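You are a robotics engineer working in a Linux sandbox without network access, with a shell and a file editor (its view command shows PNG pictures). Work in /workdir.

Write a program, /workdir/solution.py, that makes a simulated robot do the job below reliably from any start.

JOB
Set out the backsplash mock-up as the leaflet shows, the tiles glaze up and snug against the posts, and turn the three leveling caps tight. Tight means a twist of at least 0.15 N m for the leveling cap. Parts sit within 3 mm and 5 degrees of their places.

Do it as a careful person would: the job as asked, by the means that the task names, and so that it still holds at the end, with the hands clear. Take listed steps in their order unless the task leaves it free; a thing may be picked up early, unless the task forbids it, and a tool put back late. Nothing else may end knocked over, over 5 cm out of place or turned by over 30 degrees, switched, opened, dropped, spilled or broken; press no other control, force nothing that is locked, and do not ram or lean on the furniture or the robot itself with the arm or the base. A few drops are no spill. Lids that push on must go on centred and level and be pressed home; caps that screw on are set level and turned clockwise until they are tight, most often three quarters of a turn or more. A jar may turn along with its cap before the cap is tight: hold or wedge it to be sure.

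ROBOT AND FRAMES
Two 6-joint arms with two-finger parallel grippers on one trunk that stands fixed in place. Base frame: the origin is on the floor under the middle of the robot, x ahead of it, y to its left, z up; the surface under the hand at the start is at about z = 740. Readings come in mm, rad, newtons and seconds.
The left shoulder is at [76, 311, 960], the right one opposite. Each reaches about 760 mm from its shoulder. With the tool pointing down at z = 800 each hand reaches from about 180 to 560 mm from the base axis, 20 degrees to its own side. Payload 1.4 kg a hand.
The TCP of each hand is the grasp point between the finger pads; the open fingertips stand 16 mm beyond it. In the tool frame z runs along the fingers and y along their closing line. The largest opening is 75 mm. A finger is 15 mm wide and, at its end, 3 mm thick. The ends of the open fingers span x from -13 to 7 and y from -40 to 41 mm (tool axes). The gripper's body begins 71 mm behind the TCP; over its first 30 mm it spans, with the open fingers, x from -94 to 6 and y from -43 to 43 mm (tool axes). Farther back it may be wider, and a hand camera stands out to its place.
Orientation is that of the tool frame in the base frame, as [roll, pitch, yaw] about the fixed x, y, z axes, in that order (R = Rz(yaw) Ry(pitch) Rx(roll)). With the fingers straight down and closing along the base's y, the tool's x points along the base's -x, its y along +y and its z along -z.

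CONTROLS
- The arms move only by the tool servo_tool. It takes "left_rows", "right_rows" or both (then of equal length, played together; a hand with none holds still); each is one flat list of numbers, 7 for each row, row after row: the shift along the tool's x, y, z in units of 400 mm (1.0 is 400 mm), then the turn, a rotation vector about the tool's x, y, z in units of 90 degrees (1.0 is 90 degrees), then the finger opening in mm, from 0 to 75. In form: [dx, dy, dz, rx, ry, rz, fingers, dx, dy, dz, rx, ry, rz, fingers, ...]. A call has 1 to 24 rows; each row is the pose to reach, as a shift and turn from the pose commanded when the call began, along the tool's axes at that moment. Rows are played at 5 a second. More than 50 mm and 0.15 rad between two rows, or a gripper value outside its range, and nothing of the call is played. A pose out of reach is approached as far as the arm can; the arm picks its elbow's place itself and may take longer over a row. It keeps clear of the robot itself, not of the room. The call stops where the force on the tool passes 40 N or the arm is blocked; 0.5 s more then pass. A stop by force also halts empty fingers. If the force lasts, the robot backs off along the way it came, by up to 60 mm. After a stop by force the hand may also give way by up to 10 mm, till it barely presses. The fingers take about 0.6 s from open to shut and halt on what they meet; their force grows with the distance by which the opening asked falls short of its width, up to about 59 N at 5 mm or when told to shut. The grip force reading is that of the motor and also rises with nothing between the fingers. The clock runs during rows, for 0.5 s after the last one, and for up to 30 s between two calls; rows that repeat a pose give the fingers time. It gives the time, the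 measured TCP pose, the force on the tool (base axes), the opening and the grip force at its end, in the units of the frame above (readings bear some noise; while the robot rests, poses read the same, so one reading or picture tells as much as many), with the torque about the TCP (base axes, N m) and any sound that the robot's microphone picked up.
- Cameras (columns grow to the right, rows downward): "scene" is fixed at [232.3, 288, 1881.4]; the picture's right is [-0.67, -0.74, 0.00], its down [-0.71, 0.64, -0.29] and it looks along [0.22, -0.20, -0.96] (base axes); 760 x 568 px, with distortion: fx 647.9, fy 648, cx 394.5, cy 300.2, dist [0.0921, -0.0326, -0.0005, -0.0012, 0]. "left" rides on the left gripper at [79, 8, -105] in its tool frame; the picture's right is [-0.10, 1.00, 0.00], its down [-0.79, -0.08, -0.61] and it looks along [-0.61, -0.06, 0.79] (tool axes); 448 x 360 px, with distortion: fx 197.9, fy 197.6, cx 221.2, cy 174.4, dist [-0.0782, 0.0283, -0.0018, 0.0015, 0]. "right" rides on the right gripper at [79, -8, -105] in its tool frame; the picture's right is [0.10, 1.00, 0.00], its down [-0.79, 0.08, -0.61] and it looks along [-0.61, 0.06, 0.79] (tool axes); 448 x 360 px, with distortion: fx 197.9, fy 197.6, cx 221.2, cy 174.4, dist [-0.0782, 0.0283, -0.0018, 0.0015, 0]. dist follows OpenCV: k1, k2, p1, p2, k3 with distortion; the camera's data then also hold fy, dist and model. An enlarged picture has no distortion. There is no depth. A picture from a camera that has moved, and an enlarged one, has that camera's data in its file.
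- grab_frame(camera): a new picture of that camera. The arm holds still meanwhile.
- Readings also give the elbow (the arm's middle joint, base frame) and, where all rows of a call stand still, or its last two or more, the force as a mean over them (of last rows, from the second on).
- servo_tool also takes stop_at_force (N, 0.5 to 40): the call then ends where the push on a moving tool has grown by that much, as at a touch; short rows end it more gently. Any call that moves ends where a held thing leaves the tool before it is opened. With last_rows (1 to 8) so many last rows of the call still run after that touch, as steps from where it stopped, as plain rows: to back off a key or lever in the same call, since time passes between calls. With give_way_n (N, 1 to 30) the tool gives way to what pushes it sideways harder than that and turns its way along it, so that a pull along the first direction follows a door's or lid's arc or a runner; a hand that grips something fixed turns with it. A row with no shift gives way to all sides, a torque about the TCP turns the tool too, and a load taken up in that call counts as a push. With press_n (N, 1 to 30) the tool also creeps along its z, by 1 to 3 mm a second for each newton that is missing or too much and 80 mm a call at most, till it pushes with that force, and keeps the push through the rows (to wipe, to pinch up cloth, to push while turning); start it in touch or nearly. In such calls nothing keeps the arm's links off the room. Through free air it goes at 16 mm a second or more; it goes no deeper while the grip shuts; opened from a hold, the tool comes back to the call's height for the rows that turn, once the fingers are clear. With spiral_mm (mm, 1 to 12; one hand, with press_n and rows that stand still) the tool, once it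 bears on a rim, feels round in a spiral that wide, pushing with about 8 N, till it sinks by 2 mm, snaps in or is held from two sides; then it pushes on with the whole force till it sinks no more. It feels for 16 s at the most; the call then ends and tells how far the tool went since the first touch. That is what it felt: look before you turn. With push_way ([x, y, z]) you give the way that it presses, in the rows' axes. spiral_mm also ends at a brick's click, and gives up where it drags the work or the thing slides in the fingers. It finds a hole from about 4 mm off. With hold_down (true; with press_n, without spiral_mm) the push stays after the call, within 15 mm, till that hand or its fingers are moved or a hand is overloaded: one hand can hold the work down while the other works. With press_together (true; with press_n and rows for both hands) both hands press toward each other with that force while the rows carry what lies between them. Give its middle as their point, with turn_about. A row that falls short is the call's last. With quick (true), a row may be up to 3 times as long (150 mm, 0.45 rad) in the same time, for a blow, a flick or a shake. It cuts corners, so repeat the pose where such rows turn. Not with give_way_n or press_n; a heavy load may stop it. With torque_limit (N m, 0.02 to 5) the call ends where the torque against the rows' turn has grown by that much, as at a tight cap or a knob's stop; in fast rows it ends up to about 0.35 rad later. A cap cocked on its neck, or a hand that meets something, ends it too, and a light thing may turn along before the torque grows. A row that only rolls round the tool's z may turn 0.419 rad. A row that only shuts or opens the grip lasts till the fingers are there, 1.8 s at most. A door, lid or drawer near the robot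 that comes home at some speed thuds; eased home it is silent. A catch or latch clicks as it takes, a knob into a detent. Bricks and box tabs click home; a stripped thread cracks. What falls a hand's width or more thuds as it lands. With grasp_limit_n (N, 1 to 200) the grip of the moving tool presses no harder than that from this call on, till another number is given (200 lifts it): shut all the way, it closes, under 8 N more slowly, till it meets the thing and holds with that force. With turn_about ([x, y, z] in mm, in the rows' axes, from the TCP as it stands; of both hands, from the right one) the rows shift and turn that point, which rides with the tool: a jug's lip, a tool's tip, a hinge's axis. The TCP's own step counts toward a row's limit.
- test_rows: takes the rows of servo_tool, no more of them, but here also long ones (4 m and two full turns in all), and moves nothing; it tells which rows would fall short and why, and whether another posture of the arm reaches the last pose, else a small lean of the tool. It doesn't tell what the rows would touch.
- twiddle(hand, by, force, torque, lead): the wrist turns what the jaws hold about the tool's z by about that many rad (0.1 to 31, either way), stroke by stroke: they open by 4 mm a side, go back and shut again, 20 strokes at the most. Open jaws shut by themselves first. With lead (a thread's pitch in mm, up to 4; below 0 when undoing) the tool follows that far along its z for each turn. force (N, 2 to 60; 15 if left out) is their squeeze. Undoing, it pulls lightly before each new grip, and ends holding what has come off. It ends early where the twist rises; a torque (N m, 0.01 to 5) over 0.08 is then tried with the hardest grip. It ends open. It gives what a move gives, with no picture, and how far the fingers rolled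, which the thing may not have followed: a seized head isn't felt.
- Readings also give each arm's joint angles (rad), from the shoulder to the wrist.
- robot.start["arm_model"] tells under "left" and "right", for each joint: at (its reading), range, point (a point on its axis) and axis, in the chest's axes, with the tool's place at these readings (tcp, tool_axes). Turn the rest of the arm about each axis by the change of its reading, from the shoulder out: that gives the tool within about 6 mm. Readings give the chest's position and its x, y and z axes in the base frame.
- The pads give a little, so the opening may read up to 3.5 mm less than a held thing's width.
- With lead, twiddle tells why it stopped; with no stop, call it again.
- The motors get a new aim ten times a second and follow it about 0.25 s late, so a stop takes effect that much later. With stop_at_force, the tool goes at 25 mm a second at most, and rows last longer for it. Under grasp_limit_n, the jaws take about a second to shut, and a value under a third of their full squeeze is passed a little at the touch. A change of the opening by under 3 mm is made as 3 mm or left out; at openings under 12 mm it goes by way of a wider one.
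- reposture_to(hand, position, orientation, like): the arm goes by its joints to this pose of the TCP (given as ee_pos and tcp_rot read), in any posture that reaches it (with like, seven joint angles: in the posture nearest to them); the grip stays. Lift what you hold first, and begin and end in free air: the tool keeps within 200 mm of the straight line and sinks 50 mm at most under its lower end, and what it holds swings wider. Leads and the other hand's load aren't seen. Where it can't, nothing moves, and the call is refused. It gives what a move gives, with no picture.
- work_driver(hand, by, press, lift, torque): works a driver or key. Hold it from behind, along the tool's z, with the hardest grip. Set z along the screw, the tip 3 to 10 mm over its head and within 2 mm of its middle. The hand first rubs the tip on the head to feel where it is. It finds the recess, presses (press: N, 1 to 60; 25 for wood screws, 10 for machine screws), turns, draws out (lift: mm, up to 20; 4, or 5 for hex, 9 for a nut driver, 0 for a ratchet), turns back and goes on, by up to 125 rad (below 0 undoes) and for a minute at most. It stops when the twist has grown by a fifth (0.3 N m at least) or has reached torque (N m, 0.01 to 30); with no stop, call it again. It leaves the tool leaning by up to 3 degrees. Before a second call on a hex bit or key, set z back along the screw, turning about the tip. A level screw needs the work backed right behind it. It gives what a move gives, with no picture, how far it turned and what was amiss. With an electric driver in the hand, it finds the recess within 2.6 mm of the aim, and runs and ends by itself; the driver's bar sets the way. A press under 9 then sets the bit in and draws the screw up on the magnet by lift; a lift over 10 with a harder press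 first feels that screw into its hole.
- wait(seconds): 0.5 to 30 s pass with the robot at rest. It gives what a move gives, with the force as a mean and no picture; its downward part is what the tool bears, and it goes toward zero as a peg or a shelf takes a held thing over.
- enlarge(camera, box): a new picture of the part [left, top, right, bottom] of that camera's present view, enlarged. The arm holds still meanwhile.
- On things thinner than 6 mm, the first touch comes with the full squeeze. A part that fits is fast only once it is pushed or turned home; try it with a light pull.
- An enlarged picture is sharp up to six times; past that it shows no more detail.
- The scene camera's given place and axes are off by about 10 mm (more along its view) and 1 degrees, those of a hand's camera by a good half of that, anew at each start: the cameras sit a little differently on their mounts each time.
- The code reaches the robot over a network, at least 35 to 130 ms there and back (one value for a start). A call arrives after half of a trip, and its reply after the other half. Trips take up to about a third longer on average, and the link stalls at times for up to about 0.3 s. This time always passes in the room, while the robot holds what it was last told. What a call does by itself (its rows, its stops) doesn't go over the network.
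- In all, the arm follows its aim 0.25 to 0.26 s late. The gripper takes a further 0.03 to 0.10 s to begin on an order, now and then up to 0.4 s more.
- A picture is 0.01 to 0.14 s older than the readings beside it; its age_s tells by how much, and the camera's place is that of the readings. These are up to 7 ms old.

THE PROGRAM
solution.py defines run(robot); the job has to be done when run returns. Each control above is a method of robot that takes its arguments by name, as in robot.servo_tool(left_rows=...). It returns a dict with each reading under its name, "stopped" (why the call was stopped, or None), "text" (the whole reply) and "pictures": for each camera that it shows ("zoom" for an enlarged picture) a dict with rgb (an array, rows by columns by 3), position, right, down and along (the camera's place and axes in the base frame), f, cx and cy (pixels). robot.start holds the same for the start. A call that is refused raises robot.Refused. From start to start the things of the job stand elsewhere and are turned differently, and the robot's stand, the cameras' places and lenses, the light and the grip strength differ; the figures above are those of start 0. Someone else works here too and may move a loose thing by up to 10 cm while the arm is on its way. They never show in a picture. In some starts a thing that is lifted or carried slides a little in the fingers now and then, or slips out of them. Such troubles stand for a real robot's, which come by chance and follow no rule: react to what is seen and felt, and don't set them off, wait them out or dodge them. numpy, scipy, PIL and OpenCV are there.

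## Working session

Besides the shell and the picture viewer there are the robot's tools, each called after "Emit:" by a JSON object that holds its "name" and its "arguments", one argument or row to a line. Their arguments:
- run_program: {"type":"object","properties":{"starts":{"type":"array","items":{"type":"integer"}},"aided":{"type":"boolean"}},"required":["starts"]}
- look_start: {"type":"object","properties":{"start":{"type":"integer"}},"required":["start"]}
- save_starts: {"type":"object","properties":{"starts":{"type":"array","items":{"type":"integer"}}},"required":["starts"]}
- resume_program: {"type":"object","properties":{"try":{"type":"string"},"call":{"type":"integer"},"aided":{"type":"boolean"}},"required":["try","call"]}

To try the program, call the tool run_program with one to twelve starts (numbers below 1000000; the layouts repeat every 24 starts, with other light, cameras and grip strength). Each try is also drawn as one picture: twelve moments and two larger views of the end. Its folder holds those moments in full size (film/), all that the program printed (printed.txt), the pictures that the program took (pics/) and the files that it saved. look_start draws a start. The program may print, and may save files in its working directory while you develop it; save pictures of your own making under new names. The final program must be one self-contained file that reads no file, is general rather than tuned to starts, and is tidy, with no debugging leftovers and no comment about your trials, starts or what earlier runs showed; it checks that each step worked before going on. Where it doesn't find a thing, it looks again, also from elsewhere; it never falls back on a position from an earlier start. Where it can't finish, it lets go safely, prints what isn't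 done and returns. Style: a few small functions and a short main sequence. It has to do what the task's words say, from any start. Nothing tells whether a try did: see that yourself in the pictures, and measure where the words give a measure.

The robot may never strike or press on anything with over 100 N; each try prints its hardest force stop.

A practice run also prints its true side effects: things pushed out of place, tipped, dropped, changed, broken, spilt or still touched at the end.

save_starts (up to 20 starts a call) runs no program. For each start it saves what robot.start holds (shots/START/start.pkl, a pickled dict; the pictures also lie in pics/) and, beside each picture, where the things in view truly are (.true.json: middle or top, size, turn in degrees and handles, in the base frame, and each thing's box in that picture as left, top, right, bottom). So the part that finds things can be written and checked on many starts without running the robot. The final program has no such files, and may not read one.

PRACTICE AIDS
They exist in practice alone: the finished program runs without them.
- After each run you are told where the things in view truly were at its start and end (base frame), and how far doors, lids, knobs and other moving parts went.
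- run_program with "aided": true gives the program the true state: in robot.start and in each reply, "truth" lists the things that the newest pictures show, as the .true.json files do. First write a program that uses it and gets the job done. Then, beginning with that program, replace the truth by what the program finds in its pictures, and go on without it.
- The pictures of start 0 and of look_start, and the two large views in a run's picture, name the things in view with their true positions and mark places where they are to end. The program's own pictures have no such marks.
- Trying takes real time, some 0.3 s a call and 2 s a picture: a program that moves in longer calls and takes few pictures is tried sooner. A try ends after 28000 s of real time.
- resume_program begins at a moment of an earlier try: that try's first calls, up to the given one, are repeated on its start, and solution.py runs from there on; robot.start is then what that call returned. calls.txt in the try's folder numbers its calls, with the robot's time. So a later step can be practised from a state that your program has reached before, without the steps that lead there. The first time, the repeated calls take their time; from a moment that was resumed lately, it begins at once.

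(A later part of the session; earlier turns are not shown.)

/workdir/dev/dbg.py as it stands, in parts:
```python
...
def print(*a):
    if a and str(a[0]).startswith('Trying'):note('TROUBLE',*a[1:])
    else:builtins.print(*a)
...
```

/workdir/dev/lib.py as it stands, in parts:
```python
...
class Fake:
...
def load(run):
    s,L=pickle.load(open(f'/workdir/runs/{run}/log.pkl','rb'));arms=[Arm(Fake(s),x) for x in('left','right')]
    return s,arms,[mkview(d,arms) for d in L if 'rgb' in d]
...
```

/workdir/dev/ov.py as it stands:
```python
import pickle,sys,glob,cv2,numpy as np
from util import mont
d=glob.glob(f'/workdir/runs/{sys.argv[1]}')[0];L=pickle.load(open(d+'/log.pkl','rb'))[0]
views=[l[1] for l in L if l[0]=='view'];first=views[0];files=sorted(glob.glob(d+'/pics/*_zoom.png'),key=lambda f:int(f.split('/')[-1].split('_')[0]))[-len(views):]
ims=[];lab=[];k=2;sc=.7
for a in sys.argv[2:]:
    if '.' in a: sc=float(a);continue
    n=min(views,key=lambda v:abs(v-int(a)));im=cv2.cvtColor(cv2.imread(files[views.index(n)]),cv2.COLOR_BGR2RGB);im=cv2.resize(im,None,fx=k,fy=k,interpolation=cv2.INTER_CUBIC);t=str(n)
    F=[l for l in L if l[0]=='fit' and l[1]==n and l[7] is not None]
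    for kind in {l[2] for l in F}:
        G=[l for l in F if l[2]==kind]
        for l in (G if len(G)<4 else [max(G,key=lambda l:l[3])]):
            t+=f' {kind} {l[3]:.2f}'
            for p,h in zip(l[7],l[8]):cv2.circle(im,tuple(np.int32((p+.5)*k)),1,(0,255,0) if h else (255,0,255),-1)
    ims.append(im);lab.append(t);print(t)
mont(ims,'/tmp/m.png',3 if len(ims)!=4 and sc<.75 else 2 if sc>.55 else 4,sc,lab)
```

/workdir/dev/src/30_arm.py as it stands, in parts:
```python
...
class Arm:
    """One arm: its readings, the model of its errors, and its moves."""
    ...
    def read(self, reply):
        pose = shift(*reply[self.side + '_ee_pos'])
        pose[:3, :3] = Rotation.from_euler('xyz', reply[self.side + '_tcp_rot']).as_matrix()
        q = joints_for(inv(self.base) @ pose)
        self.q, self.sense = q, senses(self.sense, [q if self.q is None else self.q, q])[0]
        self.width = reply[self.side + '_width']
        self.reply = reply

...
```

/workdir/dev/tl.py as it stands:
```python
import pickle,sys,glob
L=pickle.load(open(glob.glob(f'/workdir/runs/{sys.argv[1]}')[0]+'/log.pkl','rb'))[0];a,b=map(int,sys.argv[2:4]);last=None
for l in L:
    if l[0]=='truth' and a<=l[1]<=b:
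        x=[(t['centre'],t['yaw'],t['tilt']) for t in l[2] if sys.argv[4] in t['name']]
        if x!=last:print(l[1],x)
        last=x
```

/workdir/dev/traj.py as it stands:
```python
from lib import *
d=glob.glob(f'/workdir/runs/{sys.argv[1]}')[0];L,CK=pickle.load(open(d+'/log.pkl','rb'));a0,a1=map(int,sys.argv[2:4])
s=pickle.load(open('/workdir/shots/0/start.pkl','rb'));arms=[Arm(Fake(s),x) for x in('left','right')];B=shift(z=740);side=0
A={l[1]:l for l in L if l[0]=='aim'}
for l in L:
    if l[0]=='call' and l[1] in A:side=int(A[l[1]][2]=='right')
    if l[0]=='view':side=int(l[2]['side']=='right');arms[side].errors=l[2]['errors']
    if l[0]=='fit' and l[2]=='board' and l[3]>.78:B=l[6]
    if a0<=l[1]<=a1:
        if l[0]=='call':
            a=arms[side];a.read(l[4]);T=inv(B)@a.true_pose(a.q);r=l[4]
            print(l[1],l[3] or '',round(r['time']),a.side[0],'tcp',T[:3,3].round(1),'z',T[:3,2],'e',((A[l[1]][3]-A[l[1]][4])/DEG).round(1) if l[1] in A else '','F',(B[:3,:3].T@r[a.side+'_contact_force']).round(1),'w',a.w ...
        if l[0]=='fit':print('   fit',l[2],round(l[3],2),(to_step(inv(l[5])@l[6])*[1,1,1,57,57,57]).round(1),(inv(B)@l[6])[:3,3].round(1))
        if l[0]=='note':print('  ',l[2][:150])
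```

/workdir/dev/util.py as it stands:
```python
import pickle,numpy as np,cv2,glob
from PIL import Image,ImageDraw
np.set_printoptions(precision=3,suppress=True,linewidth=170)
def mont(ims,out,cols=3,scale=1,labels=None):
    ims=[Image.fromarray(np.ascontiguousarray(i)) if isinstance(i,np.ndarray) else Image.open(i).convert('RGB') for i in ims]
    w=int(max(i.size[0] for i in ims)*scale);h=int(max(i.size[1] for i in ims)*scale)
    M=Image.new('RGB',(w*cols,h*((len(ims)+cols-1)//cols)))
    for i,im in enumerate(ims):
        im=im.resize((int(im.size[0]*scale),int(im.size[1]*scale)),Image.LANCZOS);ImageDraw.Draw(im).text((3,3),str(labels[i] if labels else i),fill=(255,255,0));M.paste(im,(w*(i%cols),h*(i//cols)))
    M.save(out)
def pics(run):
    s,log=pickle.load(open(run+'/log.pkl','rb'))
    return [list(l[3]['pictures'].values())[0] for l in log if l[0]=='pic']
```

```bash
cd /workdir/dev; python3 traj.py 033_start6 376 440 | cut -c1-190; python3 tl.py 033_start6 376 460 trim
```

```text
376 {'seconds': 1.2} 718 l tcp [ -3.8 184.3  31.6] z [ 0.69  0.2  -0.7 ] e  F [ 0.9  5.6 -1. ] w 32.1 q [-0.24  1.36 -1.11  0.81 -0.67  1.03] 
   fit trim 0.98 [-0.1 -1.2 -0.9  0.1 -0.1 -0.2] [ 26.  191.5 -24.4]
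378  721 l tcp [ -2.9 184.5   2.4] z [ 0.69  0.2  -0.7 ] e [ 0.1 -0.4 -0.8 -0.1 -0.2 -0.1] F [-2.6 -9.6 -0.1] w 32.1 q [-0.24  1.42 -1.11  0.76 -0.67  1.03] 
379 {'seconds': 1.2} 723 l tcp [ -3.5 186.5   5.2] z [ 0.69  0.2  -0.7 ] e  F [ 1.   4.  -1.1] w 32.1 q [-0.24  1.42 -1.12  0.76 -0.67  1.02] 
380  725 l tcp [ -3.5 187.2  -5.9] z [ 0.7   0.2  -0.69] e [-0.2 -0.2  0.2 -0.7  0.6 -0.2] F [ 1.5  9.6 -0.2] w 32.1 q [-0.23  1.44 -1.1   0.73 -0.69  1.03] 
381 {'seconds': 1.2} 727 l tcp [ -3.5 187.   -6.2] z [ 0.7   0.2  -0.69] e  F [0.3 4.2 0.6] w 32.1 q [-0.23  1.44 -1.11  0.74 -0.69  1.03] 
382  728 l tcp [ -3.2 188.9  -5.5] z [ 0.7   0.21 -0.69] e [-0.1  0.7 -1.7  1.   0.3 -0.6] F [0.5 6.3 0.6] w 13.0 q [-0.23  1.42 -1.07  0.7  -0.68  1.03] 
383  731 l tcp [ -7.6 183.3   6. ] z [ 0.69  0.19 -0.7 ] e [-0.2 -0.3 -1.9  0.  -0.5 -0.2] F [ 1.9  5.7 -3.1] w 13.0 q [-0.23  1.4  -1.07  0.76 -0.68  1.04] 
384 {'seconds': 1.2} 733 l tcp [ -6.7 182.9   5.6] z [ 0.69  0.19 -0.7 ] e  F [-0.1  1.  -1.3] w 13.0 q [-0.23  1.4  -1.08  0.77 -0.68  1.04] 
   [384 t733] pick trim l c 4.35 lean 46  w 13.00  [-1.9  0.  -0.   0.   0.3 -0. ]
385  738 l tcp [-33.1 -68.1  35.6] z [ 0.68  0.2  -0.71] e  F [-1.8 -0.4  0.6] w 13.0 q [-0.36  0.39  0.74 -0.11 -0.61  0.89] 
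386  739 l tcp [-34.4 -69.2  35.1] z [ 0.68  0.19 -0.71] e [-0.2 -0.4 -0.7 -1.2 -0.9 -0.1] F [ 0.1 -2.  -2.6] w 13.0 q [-0.36  0.38  0.74 -0.1  -0.61  0.9 ] 
387 {'seconds': 1.2} 741 l tcp [-34.4 -69.1  35.2] z [ 0.68  0.19 -0.71] e  F [-0.4 -1.5 -2.4] w 13.0 q [-0.36  0.38  0.74 -0.1  -0.61  0.9 ] 
   fit trim 0.08 [ 0.   0.   0.   0.  -0.3  0. ] [ -6.3 -66.8  16.7]
   fit trim 0.16 [ 0.8  2.  -1.5  0.2 -1.9 -0.5] [ -7.  -68.8  15.3]
   [388 t741] held False [-0.  0.  0. -0. -0. -0.]
390  746 l tcp [-30.9 -59.7 114.4] z [ 0.23  0.39 -0.89] e [ 0.1 -0.6 -0.5 -0.7 -0.3  0.1] F [ 1.4  2.3 -1.4] w 13.0 q [-0.52  0.28  0.37  0.45 -0.01 -0.03] 
   fit board 0.88 [ 1.7  0.1  0.7 -0.  -0.  -0.1] [-0.  0.  0.]
392  750 l tcp [-33.9 -67.1  35.7] z [ 0.68  0.19 -0.71] e [-0.2 -0.7 -0.2 -1.6 -0.7 -0.5] F [-0.2  2.6 -2.1] w 13.0 q [-0.36  0.39  0.73 -0.09 -0.61  0.9 ] 
   fit trim 0.09 [ 0.2  0.5 -0.7  0.  -0.4 -0.1] [ -5.3 -65.9  16.5]
   fit trim 0.15 [ 1.1  2.7 -2.7  0.2 -1.8 -1.1] [ -6.2 -68.1  14.6]
   [393 t750] held False [-0.  0.  0. -0. -0. -0.]
395  753 l tcp [-30.7 -65.1  29. ] z [ 0.69  0.2  -0.69] e [-0.3 -0.3 -0.1 -0.9  0.  -0.3] F [-0.3 -2.5 -1.1] w 13.0 q [-0.36  0.42  0.73 -0.15 -0.62  0.9 ] 
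396  755 l tcp [-30.7 -64.7  45.2] z [ 0.68  0.2  -0.7 ] e [-0.  -0.3 -0.5 -0.9 -0.7  0. ] F [-0.9 -3.1 -0.6] w 13.0 q [-0.36  0.36  0.71 -0.07 -0.61  0.89] 
397  757 l tcp [-29.6 -64.2  30.2] z [ 0.69  0.2  -0.7 ] e [ 0.  -0.2 -0.3 -0.9 -0.6  0. ] F [-0.5  0.5 -3. ] w 13.0 q [-0.37  0.42  0.73 -0.14 -0.61  0.89] 
399  760 l tcp [-28.5 -64.   26.2] z [ 0.7   0.2  -0.69] e [ 0.   0.8  0.1  0.2  0.6 -0.2] F [-0.5  0.8  1.3] w 13.0 q [-0.36  0.43  0.74 -0.19 -0.62  0.89] 
400  765 l tcp [-28.4 -63.5  26. ] z [ 0.7   0.2  -0.68] e [-0.2  0.6  0.2  0.3  1.  -0.5] F [-0.9 -2.5  3. ] w 13.0 q [-0.36  0.43  0.74 -0.19 -0.63  0.9 ] 
401  770 l tcp [-28.6 -64.2  25.8] z [ 0.7   0.2  -0.68] e [-0.   0.6  0.1  0.5  1.1 -0.5] F [-0.5  0.1  2.1] w 13.0 q [-0.36  0.43  0.74 -0.19 -0.63  0.9 ] 
402  775 l tcp [-26.7 -64.3  26.1] z [ 0.7   0.2  -0.69] e [-0.   0.8  0.   0.4  0.6  0.2] F [-1.   0.3  3.5] w 13.0 q [-0.37  0.43  0.74 -0.19 -0.62  0.88] 
403  780 l tcp [-30.1 -64.7  25.5] z [ 0.7   0.2  -0.68] e [-0.   0.5  0.1  0.5  1.1 -0.3] F [-0.1 -0.2  4. ] w 13.0 q [-0.36  0.43  0.74 -0.19 -0.64  0.9 ] 
404  786 l tcp [-24.4 -64.   25.9] z [ 0.7   0.2  -0.68] e [-0.   0.6  0.2  0.3  0.9 -0.1] F [-1.7 -1.9  2.3] w 13.0 q [-0.37  0.44  0.73 -0.19 -0.62  0.88] 
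405  791 l tcp [-31.2 -65.4  25.6] z [ 0.71  0.19 -0.68] e  F [-0.2  2.3  1.2] w 13.0 q [-0.35  0.43  0.75 -0.18 -0.64  0.92] 
406  793 l tcp [-31.6 -65.8  25.3] z [ 0.7   0.2  -0.68] e [ 0.   0.6 -0.2  0.6  1.2 -0.3] F [-0.7 -0.2  0.8] w 13.0 q [-0.35  0.43  0.75 -0.19 -0.64  0.91] 
407  798 l tcp [-23.4 -63.7  26.2] z [ 0.7   0.2  -0.69] e  F [-1.6  1.4  5.2] w 13.0 q [-0.38  0.44  0.73 -0.19 -0.62  0.88] 
408  800 l tcp [-23.1 -63.8  26.1] z [ 0.7   0.2  -0.68] e [ 0.1  0.7 -0.   0.6  0.6 -0.2] F [-1.1 -0.7  2.6] w 13.0 q [-0.38  0.44  0.74 -0.2  -0.62  0.88] 
409  802 l tcp [-24.9 -68.5  35.5] z [ 0.69  0.19 -0.69] e [ 0.  -0.4 -0.4 -0.9 -0.3 -0. ] F [-1.1 -1.6 -0.2] w 13.0 q [-0.38  0.4   0.73 -0.13 -0.62  0.88] 
   fit trim 0.05 [ 0.1  0.2 -0.4  0.  -0.1 -0. ] [  3.5 -66.7  16.8]
   fit trim 0.1 [ 0.8  1.4 -2.   0.2 -1.6 -0.4] [  2.8 -68.   15.2]
   [410 t802] held False [-0.  0.  0. -0. -0. -0.]
411  804 l tcp [-30.8 -66.   27.4] z [ 0.69  0.2  -0.7 ] e [ 0.1 -0.4 -0.4 -0.6 -0.4 -0.2] F [ 0.4 -1.3 -1.7] w 13.0 q [-0.36  0.42  0.74 -0.16 -0.62  0.9 ] 
412  806 l tcp [-30.6 -63.9  47. ] z [ 0.69  0.19 -0.7 ] e [-0.  -0.3 -0.2 -1.5 -0.3 -0.3] F [-0.3 -1.5 -0.7] w 13.0 q [-0.36  0.36  0.7  -0.06 -0.62  0.9 ] 
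413  808 l tcp [-31.8 -65.6  29. ] z [ 0.68  0.19 -0.71] e [-0.  -0.4 -0.3 -1.6 -0.6 -0.2] F [-0.2 -1.8 -1.8] w 13.0 q [-0.36  0.42  0.72 -0.12 -0.61  0.89] 
414  810 l tcp [-28.1 -61.3  47.7] z [ 0.69  0.2  -0.7 ] e [ 0.  -0.6 -0.2 -1.1 -0.6 -0. ] F [-1.2 -0.7 -3.3] w 13.0 q [-0.37  0.37  0.69 -0.05 -0.61  0.89] 
415  811 l tcp [-30.  -63.6  30.8] z [ 0.68  0.19 -0.71] e [-0.1 -0.4 -0.3 -1.8 -0.6 -0.1] F [ 0.7 -0.5 -1.8] w 13.0 q [-0.36  0.42  0.71 -0.11 -0.61  0.89] 
417  815 l tcp [-29.2 -64.7  25.5] z [ 0.7   0.2  -0.69] e [-0.1  0.7  0.2 -0.1  1.  -0.1] F [-0.9 -0.2  3.2] w 13.0 q [-0.36  0.43  0.74 -0.18 -0.63  0.89] 
418  820 l tcp [-28.4 -64.   25.3] z [ 0.7   0.2  -0.68] e [-0.2  0.5  0.1  0.3  1.  -0.3] F [-1.4 -2.4  2.8] w 13.0 q [-0.36  0.44  0.74 -0.19 -0.63  0.89] 
419  825 l tcp [-28.9 -63.6  25.4] z [ 0.7   0.2  -0.68] e [ 0.   0.5  0.2  0.4  0.7 -0.3] F [-0.5 -0.4  2.5] w 13.0 q [-0.36  0.43  0.74 -0.19 -0.63  0.9 ] 
420  829 l tcp [-25.5 -63.8  25.7] z [ 0.7   0.2  -0.68] e [ 0.1  0.6 -0.   0.8  0.7 -0.1] F [0.1 0.7 2.5] w 13.0 q [-0.37  0.44  0.74 -0.2  -0.62  0.89] 
421  835 l tcp [-29.8 -64.5  25.6] z [ 0.71  0.2  -0.68] e  F [0.5 2.8 0.2] w 13.0 q [-0.36  0.43  0.74 -0.19 -0.64  0.9 ] 
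422  836 l tcp [-29.8 -64.6  25.3] z [ 0.71  0.2  -0.68] e [-0.   0.4  0.1  0.6  1.2 -0.2] F [-0.4  1.1  1.4] w 13.0 q [-0.36  0.43  0.74 -0.19 -0.64  0.9 ] 
423  841 l tcp [-25.7 -64.1  25.5] z [ 0.7   0.2  -0.68] e [-0.2  0.6 -0.1  0.6  1.  -0.2] F [-0.7 -1.1  2.4] w 13.0 q [-0.37  0.44  0.74 -0.2  -0.63  0.88] 
424  847 l tcp [-31.2 -64.7  25.4] z [ 0.7   0.19 -0.69] e  F [-0.3  2.6  1.4] w 13.0 q [-0.35  0.43  0.74 -0.17 -0.64  0.91] 
425  848 l tcp [-31.4 -64.7  25.4] z [ 0.7   0.19 -0.69] e [ 0.1  0.5  0.4 -0.1  0.9 -0.3] F [0.1 1.2 2.1] w 13.0 q [-0.35  0.43  0.74 -0.17 -0.64  0.91] 
426  854 l tcp [-24.1 -63.5  26.1] z [ 0.7   0.2  -0.68] e  F [-0.2  1.8  0.7] w 13.0 q [-0.37  0.44  0.74 -0.2  -0.62  0.89] 
427  855 l tcp [-24.1 -63.5  25.9] z [ 0.7   0.2  -0.68] e [-0.1  0.7 -0.   0.6  0.7 -0.5] F [-0.8  0.4  2.6] w 13.0 q [-0.37  0.44  0.74 -0.2  -0.62  0.89] 
428  857 l tcp [-26.4 -68.5  34.7] z [ 0.69  0.19 -0.69] e [-0.  -0.4 -0.4 -1.  -0.2 -0.1] F [ 0.6  2.7 -2. ] w 13.0 q [-0.37  0.4   0.73 -0.13 -0.62  0.89] 
   fit trim 0.13 [-0.2 -0.4  0.6 -0.   0.2  0.1] [  2.4 -66.3  17. ]
   fit trim 0.1 [-0.7 -0.4  2.5 -0.1  0.7  0.6] [  2.8 -66.3  18.9]
   [429 t857] held False [-0.  0.  0. -0. -0. -0.]
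430  859 l tcp [-30.5 -65.3  26.6] z [ 0.69  0.2  -0.7 ] e [ 0.2 -0.6 -0.2 -0.7 -0.7 -0.3] F [-0.8  1.  -1.4] w 13.0 q [-0.37  0.42  0.73 -0.16 -0.61  0.9 ] 
431  861 l tcp [-30.7 -63.7  47. ] z [ 0.68  0.2  -0.7 ] e [ 0.1 -0.4 -0.1 -1.3 -0.8 -0.2] F [ 0.3  0.9 -1.2] w 13.0 q [-0.36  0.36  0.7  -0.06 -0.61  0.9 ] 
432  863 l tcp [-32.5 -66.7  28. ] z [ 0.68  0.19 -0.7 ] e [-0.  -0.6 -0.7 -1.  -0.6 -0.1] F [ 0.7 -0.  -3.2] w 13.0 q [-0.36  0.42  0.73 -0.13 -0.61  0.89] 
433  865 l tcp [-28.5 -62.1  49.6] z [ 0.69  0.19 -0.7 ] e [-0.  -0.3 -0.3 -1.4 -0.5 -0.1] F [-0.  -1.8 -1.1] w 13.0 q [-0.37  0.36  0.69 -0.04 -0.61  0.89] 
434  867 l tcp [-28.5 -64.6  31.3] z [ 0.68  0.19 -0.71] e [ 0.1 -0.5 -0.4 -1.6 -0.6  0.1] F [-0.5  2.1 -3.4] w 13.0 q [-0.37  0.42  0.71 -0.1  -0.61  0.89] 
436  870 l tcp [-28.7 -66.5  24.4] z [ 0.7   0.19 -0.69] e [ 0.1  0.7 -0.1 -0.   0.9 -0.3] F [-0.5 -1.6  3. ] w 13.0 q [-0.36  0.43  0.74 -0.18 -0.63  0.9 ] 
437  872 l tcp [-28.3 -66.5  24.9] z [ 0.7   0.19 -0.69] e [-0.  -0.   0.1 -0.5 -0.1 -0.2] F [ 0.6 -0.  -0.4] w 13.0 q [-0.36  0.43  0.74 -0.18 -0.63  0.9 ] 
438  873 l tcp [-29.  -66.2  24.8] z [ 0.7   0.19 -0.69] e [-0.2 -0.  -0.  -0.4  0.  -0.1] F [ 0.1 -0.1 -0.5] w 24.0 q [-0.36  0.43  0.74 -0.18 -0.63  0.9 ] 
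439  875 l tcp [-28.7 -65.7  55.3] z [ 0.7   0.19 -0.69] e [ 0.1 -0.1  0.3 -0.4 -0.2 -0. ] F [-0.6  1.6  2. ] w 24.0 q [-0.36  0.34  0.71 -0.05 -0.63  0.9 ] 
440  879 l tcp [  8.5 -62.9 121.5] z [-0.01 -0.   -1.  ] e [ 0.1 -0.1 -0.4  0.1 -0.4  0.4] F [-2.1 -3.1 -2. ] w 74.8 q [-0.61  0.79 -0.47  1.26 -0.01 -0.03] 
377 [([653.0, 54.0, 745.0], -88.0, 0)]
388 [([397.0, 78.0, 785.0], -80.0, 7)]
391 [([422.0, 92.0, 856.0], -29.0, 19)]
393 [([399.0, 76.0, 787.0], -80.0, 7)]
398 [([402.0, 73.0, 781.0], -80.0, 8)]
410 [([398.0, 68.0, 787.0], -81.0, 8)]
416 [([402.0, 72.0, 782.0], -80.0, 7)]
429 [([397.0, 69.0, 786.0], -81.0, 8)]
435 [([402.0, 72.0, 783.0], -80.0, 7)]
441 [([395.0, 69.0, 775.0], -82.0, 20)]
```

```bash
cd /workdir/dev; cat > t33.py <<'E'
from lib import *
import re
s=pickle.load(open('/workdir/shots/0/start.pkl','rb'))
for d in sorted(sum([glob.glob(f'/workdir/runs/{r}*') for r in sys.argv[1:]],[])):
    L,CK=pickle.load(open(d+'/log.pkl','rb'));arms=[Arm(Fake(s),x) for x in('left','right')];B=None;last=None;pend=None;side=0
    A={l[1]:l for l in L if l[0]=='aim'};prev=None;T0=None
    for l in L:
        if l[0]=='view':arms[l[2]['side']=='right'].errors=l[2]['errors']
        if l[0]=='fit' and l[2]=='board' and l[3]>.7:B=l[6]
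        if l[0]=='call' and l[1] in A:
            a=arms[A[l[1]][2]=='right'];w0=a.width;p0=a.pose;a.read(l[4]);a.sense=A[l[1]][5]
            if w0<3 and a.width>20 and B is not None and (inv(B)@p0)[2,3]<30:T0,T1,w=inv(B)@p0,inv(B)@a.pose,a.width;sd=a.side[0]
        if l[0]=='note' and ' inspect ' in l[2] and 'tile' in l[2]:
            v=[np.array(x.split(),float) for x in re.findall(r'\[([-\d. ]+)\]',l[2])]
            if pend:
                y=T0[:3,1]*np.sign(T0[1,1])
                print(d[-10:],sd,v[0][0],'lean %.0f yaw %.1f'%(np.degrees(np.arcsin(T0[0,2])),np.degrees(np.arctan2(-y[0],y[1]))),'tcp moved',(T1-T0)[:2,3].round(1),'| before',last[[0,1,3]],'dx %.1f spin %.1f'%(v[1][0]-last[0],v[1][3]))
            last=v[1];pend=None
        if l[0]=='note' and 'push_home' in l[2]:pend=1
E
python3 t33.py 033 032_start1 032_start3
```

```text
032_start1 l 0.0 lean 5 yaw -0.2 tcp moved [-0.9 -5.9] | before [  0.8 -20.6   0.1] dx 0.9 spin -2.1
032_start1 l 0.0 lean 10 yaw 0.3 tcp moved [ 0.5 -5.5] | before [ 1.7 -0.3 -2.1] dx -0.1 spin -1.8
032_start1 l 0.0 lean 10 yaw 0.0 tcp moved [-1.2 -6.6] | before [ 1.6 -0.2 -1.8] dx -0.3 spin -1.8
032_start1 l 0.0 lean 10 yaw 0.1 tcp moved [-0.7 -5.6] | before [ 1.3 -0.2 -1.8] dx 0.6 spin -1.8
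032_start1 r 0.0 lean -5 yaw -0.1 tcp moved [ 1.6 -6.3] | before [ -0.9 -20.6   0.2] dx -0.2 spin 0.8
032_start1 r 0.0 lean -5 yaw 0.1 tcp moved [ 1.2 -5.5] | before [-1.1 -0.3  0.8] dx 0.1 spin 0.9
032_start1 r 0.0 lean -5 yaw 0.1 tcp moved [ 1.1 -6.1] | before [-1.  -0.3  0.9] dx -0.3 spin 0.8
032_start1 r 0.0 lean -5 yaw -0.1 tcp moved [ 0.3 -6.5] | before [-1.3 -0.3  0.8] dx 0.4 spin 0.7
032_start1 l -105.0 lean 5 yaw -0.1 tcp moved [-1.5 -5.5] | before [  1.3 -20.6  -0.1] dx 0.2 spin -1.6
032_start1 l -105.0 lean 5 yaw 0.3 tcp moved [-0.8 -5.7] | before [ 1.5  0.1 -1.6] dx 0.3 spin -0.9
032_start1 l -105.0 lean 5 yaw 0.0 tcp moved [-0.8 -6.7] | before [ 1.8  0.3 -0.9] dx 0.1 spin -0.8
032_start1 l -105.0 lean 5 yaw -0.1 tcp moved [-1.7 -6.1] | before [ 1.9  0.3 -0.8] dx -0.1 spin -0.8
032_start1 l -105.0 lean 4 yaw 0.0 tcp moved [-1.7 -4.9] | before [  0.1 -20.   -0.3] dx -0.4 spin -0.5
032_start1 r 105.0 lean -5 yaw 0.1 tcp moved [ 1.4 -6.1] | before [  0.5 -18.3   0.3] dx 0.3 spin 0.5
032_start3 r 0.0 lean 5 yaw 0.1 tcp moved [ 0.2 -4.7] | before [ -1.1 -19.9  -0. ] dx 0.0 spin -0.3
032_start3 r -105.0 lean 5 yaw -0.1 tcp moved [ 0.1 -5.9] | before [ -0.4 -19.5   0.2] dx 0.2 spin -0.4
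032_start3 r 105.0 lean 10 yaw 0.0 tcp moved [ 0.2 -4.6] | before [  0.2 -18.8   0.1] dx 0.2 spin -1.7
032_start3 r 105.0 lean 10 yaw -0.0 tcp moved [ 1.8 -5.8] | before [ 0.4 -0.4 -1.7] dx 1.0 spin -0.1
033_start2 r 0.0 lean 0 yaw -0.0 tcp moved [ 2.6 -7.5] | before [ -0.1 -21.8  -0.3] dx 0.7 spin 0.0
033_start2 r -105.0 lean 0 yaw -0.1 tcp moved [ 0.2 -6.9] | before [ -1.  -19.3  -0.3] dx 0.4 spin -0.0
033_start2 r 105.0 lean 0 yaw -0.2 tcp moved [ 1.3 -6.5] | before [  0.7 -19.6   0.1] dx 0.3 spin -0.0
033_start5 r 0.0 lean 0 yaw 0.0 tcp moved [ 2.2 -6.2] | before [  0.2 -20.6  -0.2] dx 1.8 spin -0.6
033_start5 r 0.0 lean 0 yaw 0.0 tcp moved [ 1.  -5.7] | before [  0.8 -21.8   0. ] dx 1.1 spin -0.5
033_start5 r 0.0 lean 0 yaw -0.1 tcp moved [ 1.5 -6.6] | before [  0.6 -20.3   0. ] dx 1.3 spin -0.1
033_start5 r 0.0 lean -0 yaw 0.1 tcp moved [ 2.  -5.9] | before [  0.6 -20.2   0.1] dx 1.3 spin -0.1
033_start5 r 0.0 lean 0 yaw -0.1 tcp moved [ 2.  -6.3] | before [ -0.5 -20.3  -0.1] dx 0.8 spin -0.2
033_start5 l -105.0 lean 0 yaw -0.0 tcp moved [-1.5 -6.1] | before [ -1.  -20.3   0. ] dx -0.5 spin 0.1
033_start5 r 105.0 lean -0 yaw 0.2 tcp moved [ 1.8 -5.7] | before [  0.1 -19.7  -0.2] dx 1.5 spin -0.5
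033_start6 l 0.0 lean -0 yaw -0.2 tcp moved [-1.6 -7. ] | before [ -0.1 -20.8  -0. ] dx -1.3 spin -0.0
033_start6 l -105.0 lean 0 yaw -0.2 tcp moved [-2.  -6.9] | before [ -0.3 -20.9  -0.2] dx -0.6 spin -0.3
033_start6 l 105.0 lean -1 yaw 0.1 tcp moved [-1.  -5.7] | before [  0.3 -20.9  -0.6] dx -0.1 spin 0.3
033_start7 r 0.0 lean -0 yaw 0.1 tcp moved [ 3.  -7.8] | before [  0.5 -19.8  -0.2] dx 0.9 spin -0.1
033_start7 l -105.0 lean 0 yaw -0.1 tcp moved [-0.8 -5. ] | before [  0.5 -20.1  -0.1] dx -0.7 spin -0.1
033_start7 r 105.0 lean 0 yaw 0.1 tcp moved [ 0.7 -8.6] | before [  0.2 -18.6   0. ] dx -0.3 spin -0.8
```

```bash
cd /workdir/dev; python3 traj.py 033_start2 404 432 | cut -c1-170; python3 tl.py 033_start2 404 445 spacer; python3 ov.py 033_start2 405 416 418 424
```

```text
404 {'seconds': 1.2} 782 r tcp [363.8 256.   51. ] z [-0.13  0.81 -0.58] e  F [ 1.7  4.2 -0.2] w 31.5 q [-0.35  1.29 -0.89  0.23  0.4  -0.26] 
   fit spacer 0.94 [0.3 1.7 1.  1.  0.9 0.1] [365.4 266.3 -22.2]
406  784 r tcp [366.6 258.2  29.3] z [-0.13  0.81 -0.57] e [-0.1  0.7 -0.7  0.5  0.1  0.1] F [ 5.4 10.6 -1.7] w 31.5 q [-0.35  1.33 -0.89  0.17  0.4  -0.27] 
407 {'seconds': 1.2} 786 r tcp [366.6 257.9  28.4] z [-0.12  0.81 -0.57] e  F [ 1.8  4.1 -0.2] w 31.5 q [-0.35  1.33 -0.88  0.17  0.4  -0.27] 
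408  788 r tcp [364.2 258.2  10.1] z [-0.13  0.81 -0.57] e [-0.2  0.2 -0.2  0.1 -0.1 -0.2] F [ 1.1  3.6 -0.5] w 31.5 q [-0.35  1.37 -0.9   0.14  0.41 -0.26] 
409 {'seconds': 1.2} 790 r tcp [365.5 257.9   9.7] z [-0.13  0.81 -0.57] e  F [-0.5 -0.1 -0.1] w 31.5 q [-0.35  1.38 -0.9   0.15  0.41 -0.26] 
410  791 r tcp [365.9 258.    9.9] z [-0.13  0.81 -0.57] e [-0.1 -0.   0.2 -0.1 -0.2 -0. ] F [-0.9 -0.4  0.4] w 10.8 q [-0.35  1.38 -0.9   0.15  0.41 -0.26] 
411  794 r tcp [364.3 256.   29.6] z [-0.13  0.81 -0.58] e [-0.1  0.  -1.1  0.6  0.  -0.1] F [-2.1 -7.  -0.7] w 10.8 q [-0.35  1.33 -0.89  0.19  0.41 -0.26] 
412 {'seconds': 1.2} 796 r tcp [364.7 256.   30. ] z [-0.13  0.81 -0.58] e  F [-0.   0.9 -0.5] w 10.8 q [-0.35  1.33 -0.89  0.19  0.41 -0.26] 
   [412 t796] pick spacer r c 5.56 lean 55  w 10.80  [ 1.5 -0.  -0.1  0.   0.2 -0. ]
413  801 r tcp [-52.2 -15.8  87.5] z [ 0.3   0.73 -0.61] e  F [ 2.   0.2 -1.4] w 10.8 q [ 0.77  0.5   0.3   0.24 -0.81  1.  ] 
414  803 r tcp [-56.8 -35.3  55.3] z [ 0.31  0.76 -0.57] e [ 0.1 -0.6  0.8 -0.1 -0.2  0.1] F [ 0.7 -0.5 -0.7] w 10.8 q [ 0.83  0.55  0.4   0.11 -0.88  1.06] 
415 {'seconds': 1.2} 804 r tcp [-56.7 -35.4  55.3] z [ 0.31  0.76 -0.57] e  F [-0.1  0.9 -1.2] w 10.8 q [ 0.83  0.55  0.4   0.11 -0.88  1.06] 
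   fit spacer 0.4 [ 0.9 -0.1 -0.4 -0.3 -1.3  0. ] [-53.7 -28.8  21.7]
   fit spacer 0.59 [ 4.6 -5.3  0.6 -1.5 -1.3 -0.5] [-58.8 -32.4  22.7]
   [416 t804] held False [ 0.  0. -0.  0.  0.  0.]
   fit board 0.87 [ 0.6 -0.6  0.4 -0.2  0.  -0.3] [ 0. -0.  0.]
   fit teal tile 0.97 [-1.6  0.  -0.1 -0.  -0.1  0.1] [-107.   -26.5   -0. ]
   fit cream tile 0.94 [-1.   0.5 -0.  -0.   0.  -0.3] [ -0.5 -26.1  -0.2]
   [418 t804] find_joint [-57.  -50.5]
419  807 r tcp [-55.8 -37.7  42.8] z [ 0.32  0.75 -0.58] e [ 0.1 -0.6  0.2 -0.1 -0.2  0.2] F [ 0.4  1.5 -1.9] w 10.8 q [ 0.83  0.58  0.41  0.09 -0.88  1.07] 
420  809 r tcp [-56.8 -37.7  66.4] z [ 0.32  0.76 -0.57] e [ 0.1  0.2  0.  -0.4 -0.  -0.3] F [-0.3  0.5 -0.4] w 10.8 q [ 0.83  0.52  0.39  0.16 -0.88  1.08] 
421  811 r tcp [-56.1 -39.5  46.8] z [ 0.32  0.75 -0.57] e [-0.1 -0.2 -0.1 -0.4  0.  -0.3] F [ 0.9 -0.1 -0.7] w 10.8 q [ 0.84  0.57  0.41  0.11 -0.88  1.08] 
   fit board 0.74 [-0.5 -0.9  0.4  0.2  0.2  0.4] [-0.5 -0.9  0.4]
423  813 r tcp [-58.  -38.2  47.2] z [ 0.31  0.76 -0.57] e [-0.  -0.3  0.  -0.3  0.1 -0.2] F [ 2.2 -1.   0.5] w 10.8 q [ 0.83  0.57  0.41  0.11 -0.88  1.09] 
424  814 r tcp [-58.8 -37.4  47.3] z [ 0.31  0.76 -0.57] e [-0.  -0.2 -0.1  0.4  0.  -0.1] F [ 1.9 -0.8  0.3] w 10.8 q [ 0.83  0.57  0.41  0.09 -0.88  1.08] 
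425  816 r tcp [-56.6 -39.   41.2] z [ 0.32  0.75 -0.58] e [ 0.   1.1 -0.   0.2  0.  -0.1] F [ 2.1 -1.2  4. ] w 10.8 q [ 0.83  0.58  0.41  0.1  -0.88  1.08] 
426  817 r tcp [-56.6 -38.3  41.3] z [ 0.32  0.75 -0.58] e [ 0.   1.2  0.2  0.1  0.2 -0. ] F [ 3.4 -2.2  3.8] w 10.8 q [ 0.83  0.59  0.4   0.1  -0.88  1.08] 
427  819 r tcp [-56.7 -38.   41.3] z [ 0.32  0.75 -0.57] e [ 0.   1.4  0.1  0.3  0.3 -0. ] F [ 0.4 -1.2  4.4] w 10.8 q [ 0.83  0.59  0.4   0.1  -0.88  1.08] 
   [427 t819] lower_into 2.26 [-53.2 -29.5   7.7] [-0.6 -0.6 -0.6]
428  820 r tcp [-55.1 -39.3  37. ] z [ 0.33  0.75 -0.58] e [ 0.   0.8  0.2  0.   0.3 -0.2] F [ 0.9 -1.3  1.1] w 21.6 q [ 0.83  0.6   0.4   0.1  -0.88  1.08] 
429  822 r tcp [-55.6 -39.9  65.8] z [ 0.33  0.75 -0.58] e [-0.1 -0.3  0.1 -0.1  0.  -0.1] F [ 1.7 -1.4 -1.3] w 21.6 q [ 0.83  0.53  0.37  0.2  -0.88  1.08] 
430  826 r tcp [-70.   -6.8  64.1] z [-0.04  0.06 -1.  ] e [ 0.1 -0.3  0.   0.  -0.2  0.3] F [ 2.4 -4.9 -0.3] w 75.0 q [ 0.57  0.99 -0.62  1.09  0.    0.05] 
   fit board 0.97 [ 1.2  2.1 -1.  -0.1 -0.  -0.2] [0. 0. 0.]
   fit spacer 0.08 [ 1.   1.9  0.   0.  -0.   0.4] [-51.3 -30.6   1.7]
   fit spacer 0.21 [ 4.9 -1.4 -0.  -0.   0.  -0.5] [-58.7 -34.4   1.7]
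   fit spacer 0.08 [ 0.7  3.1  0.   0.  -0.   0.3] [-50.1 -26.2   1.7]
   fit spacer 0.23 [ 1.9  0.8 -0.  -0.   0.  -0.2] [-52.4 -35.4   1.7]
   fit spacer 0.07 [ 0.6 -1.4 -0.  -0.   0.  -0.2] [-50.6 -30.1   1.7]
   fit spacer 0.22 [ 0.9 -1.4 -0.  -0.   0.  -0.3] [-58.6 -34.5   1.7]
   fit spacer 0.0 [ 0.1  0.1 -0.  -0.   0.  -0. ] [-57.1 -25.6   1.7]
   fit spacer 0.35 [ 3.6  1.2 -0.  -0.   0.  -0.4] [-48.  -37.1   1.7]
   fit spacer 0.06 [ 1.  -0.6 -0.   0.   0.   0.1] [-49.8 -26.5   1.7]
405 [([440.0, -174.0, 778.0], 91.0, 0), ([732.0, -482.0, 752.0], -59.0, 0)]
416 [([440.0, -174.0, 778.0], 91.0, 0), ([434.0, -64.0, 799.0], -113.0, 1)]
422 [([440.0, -174.0, 778.0], 91.0, 0), ([430.0, -66.0, 791.0], -113.0, 1)]
431 [([440.0, -174.0, 778.0], 91.0, 0), ([428.0, -74.0, 784.0], -106.0, 41)]
405 spacer 0.94
416 spacer 0.40 spacer 0.59
418 teal tile 0.97 cream tile 0.94
422 board 0.74
```

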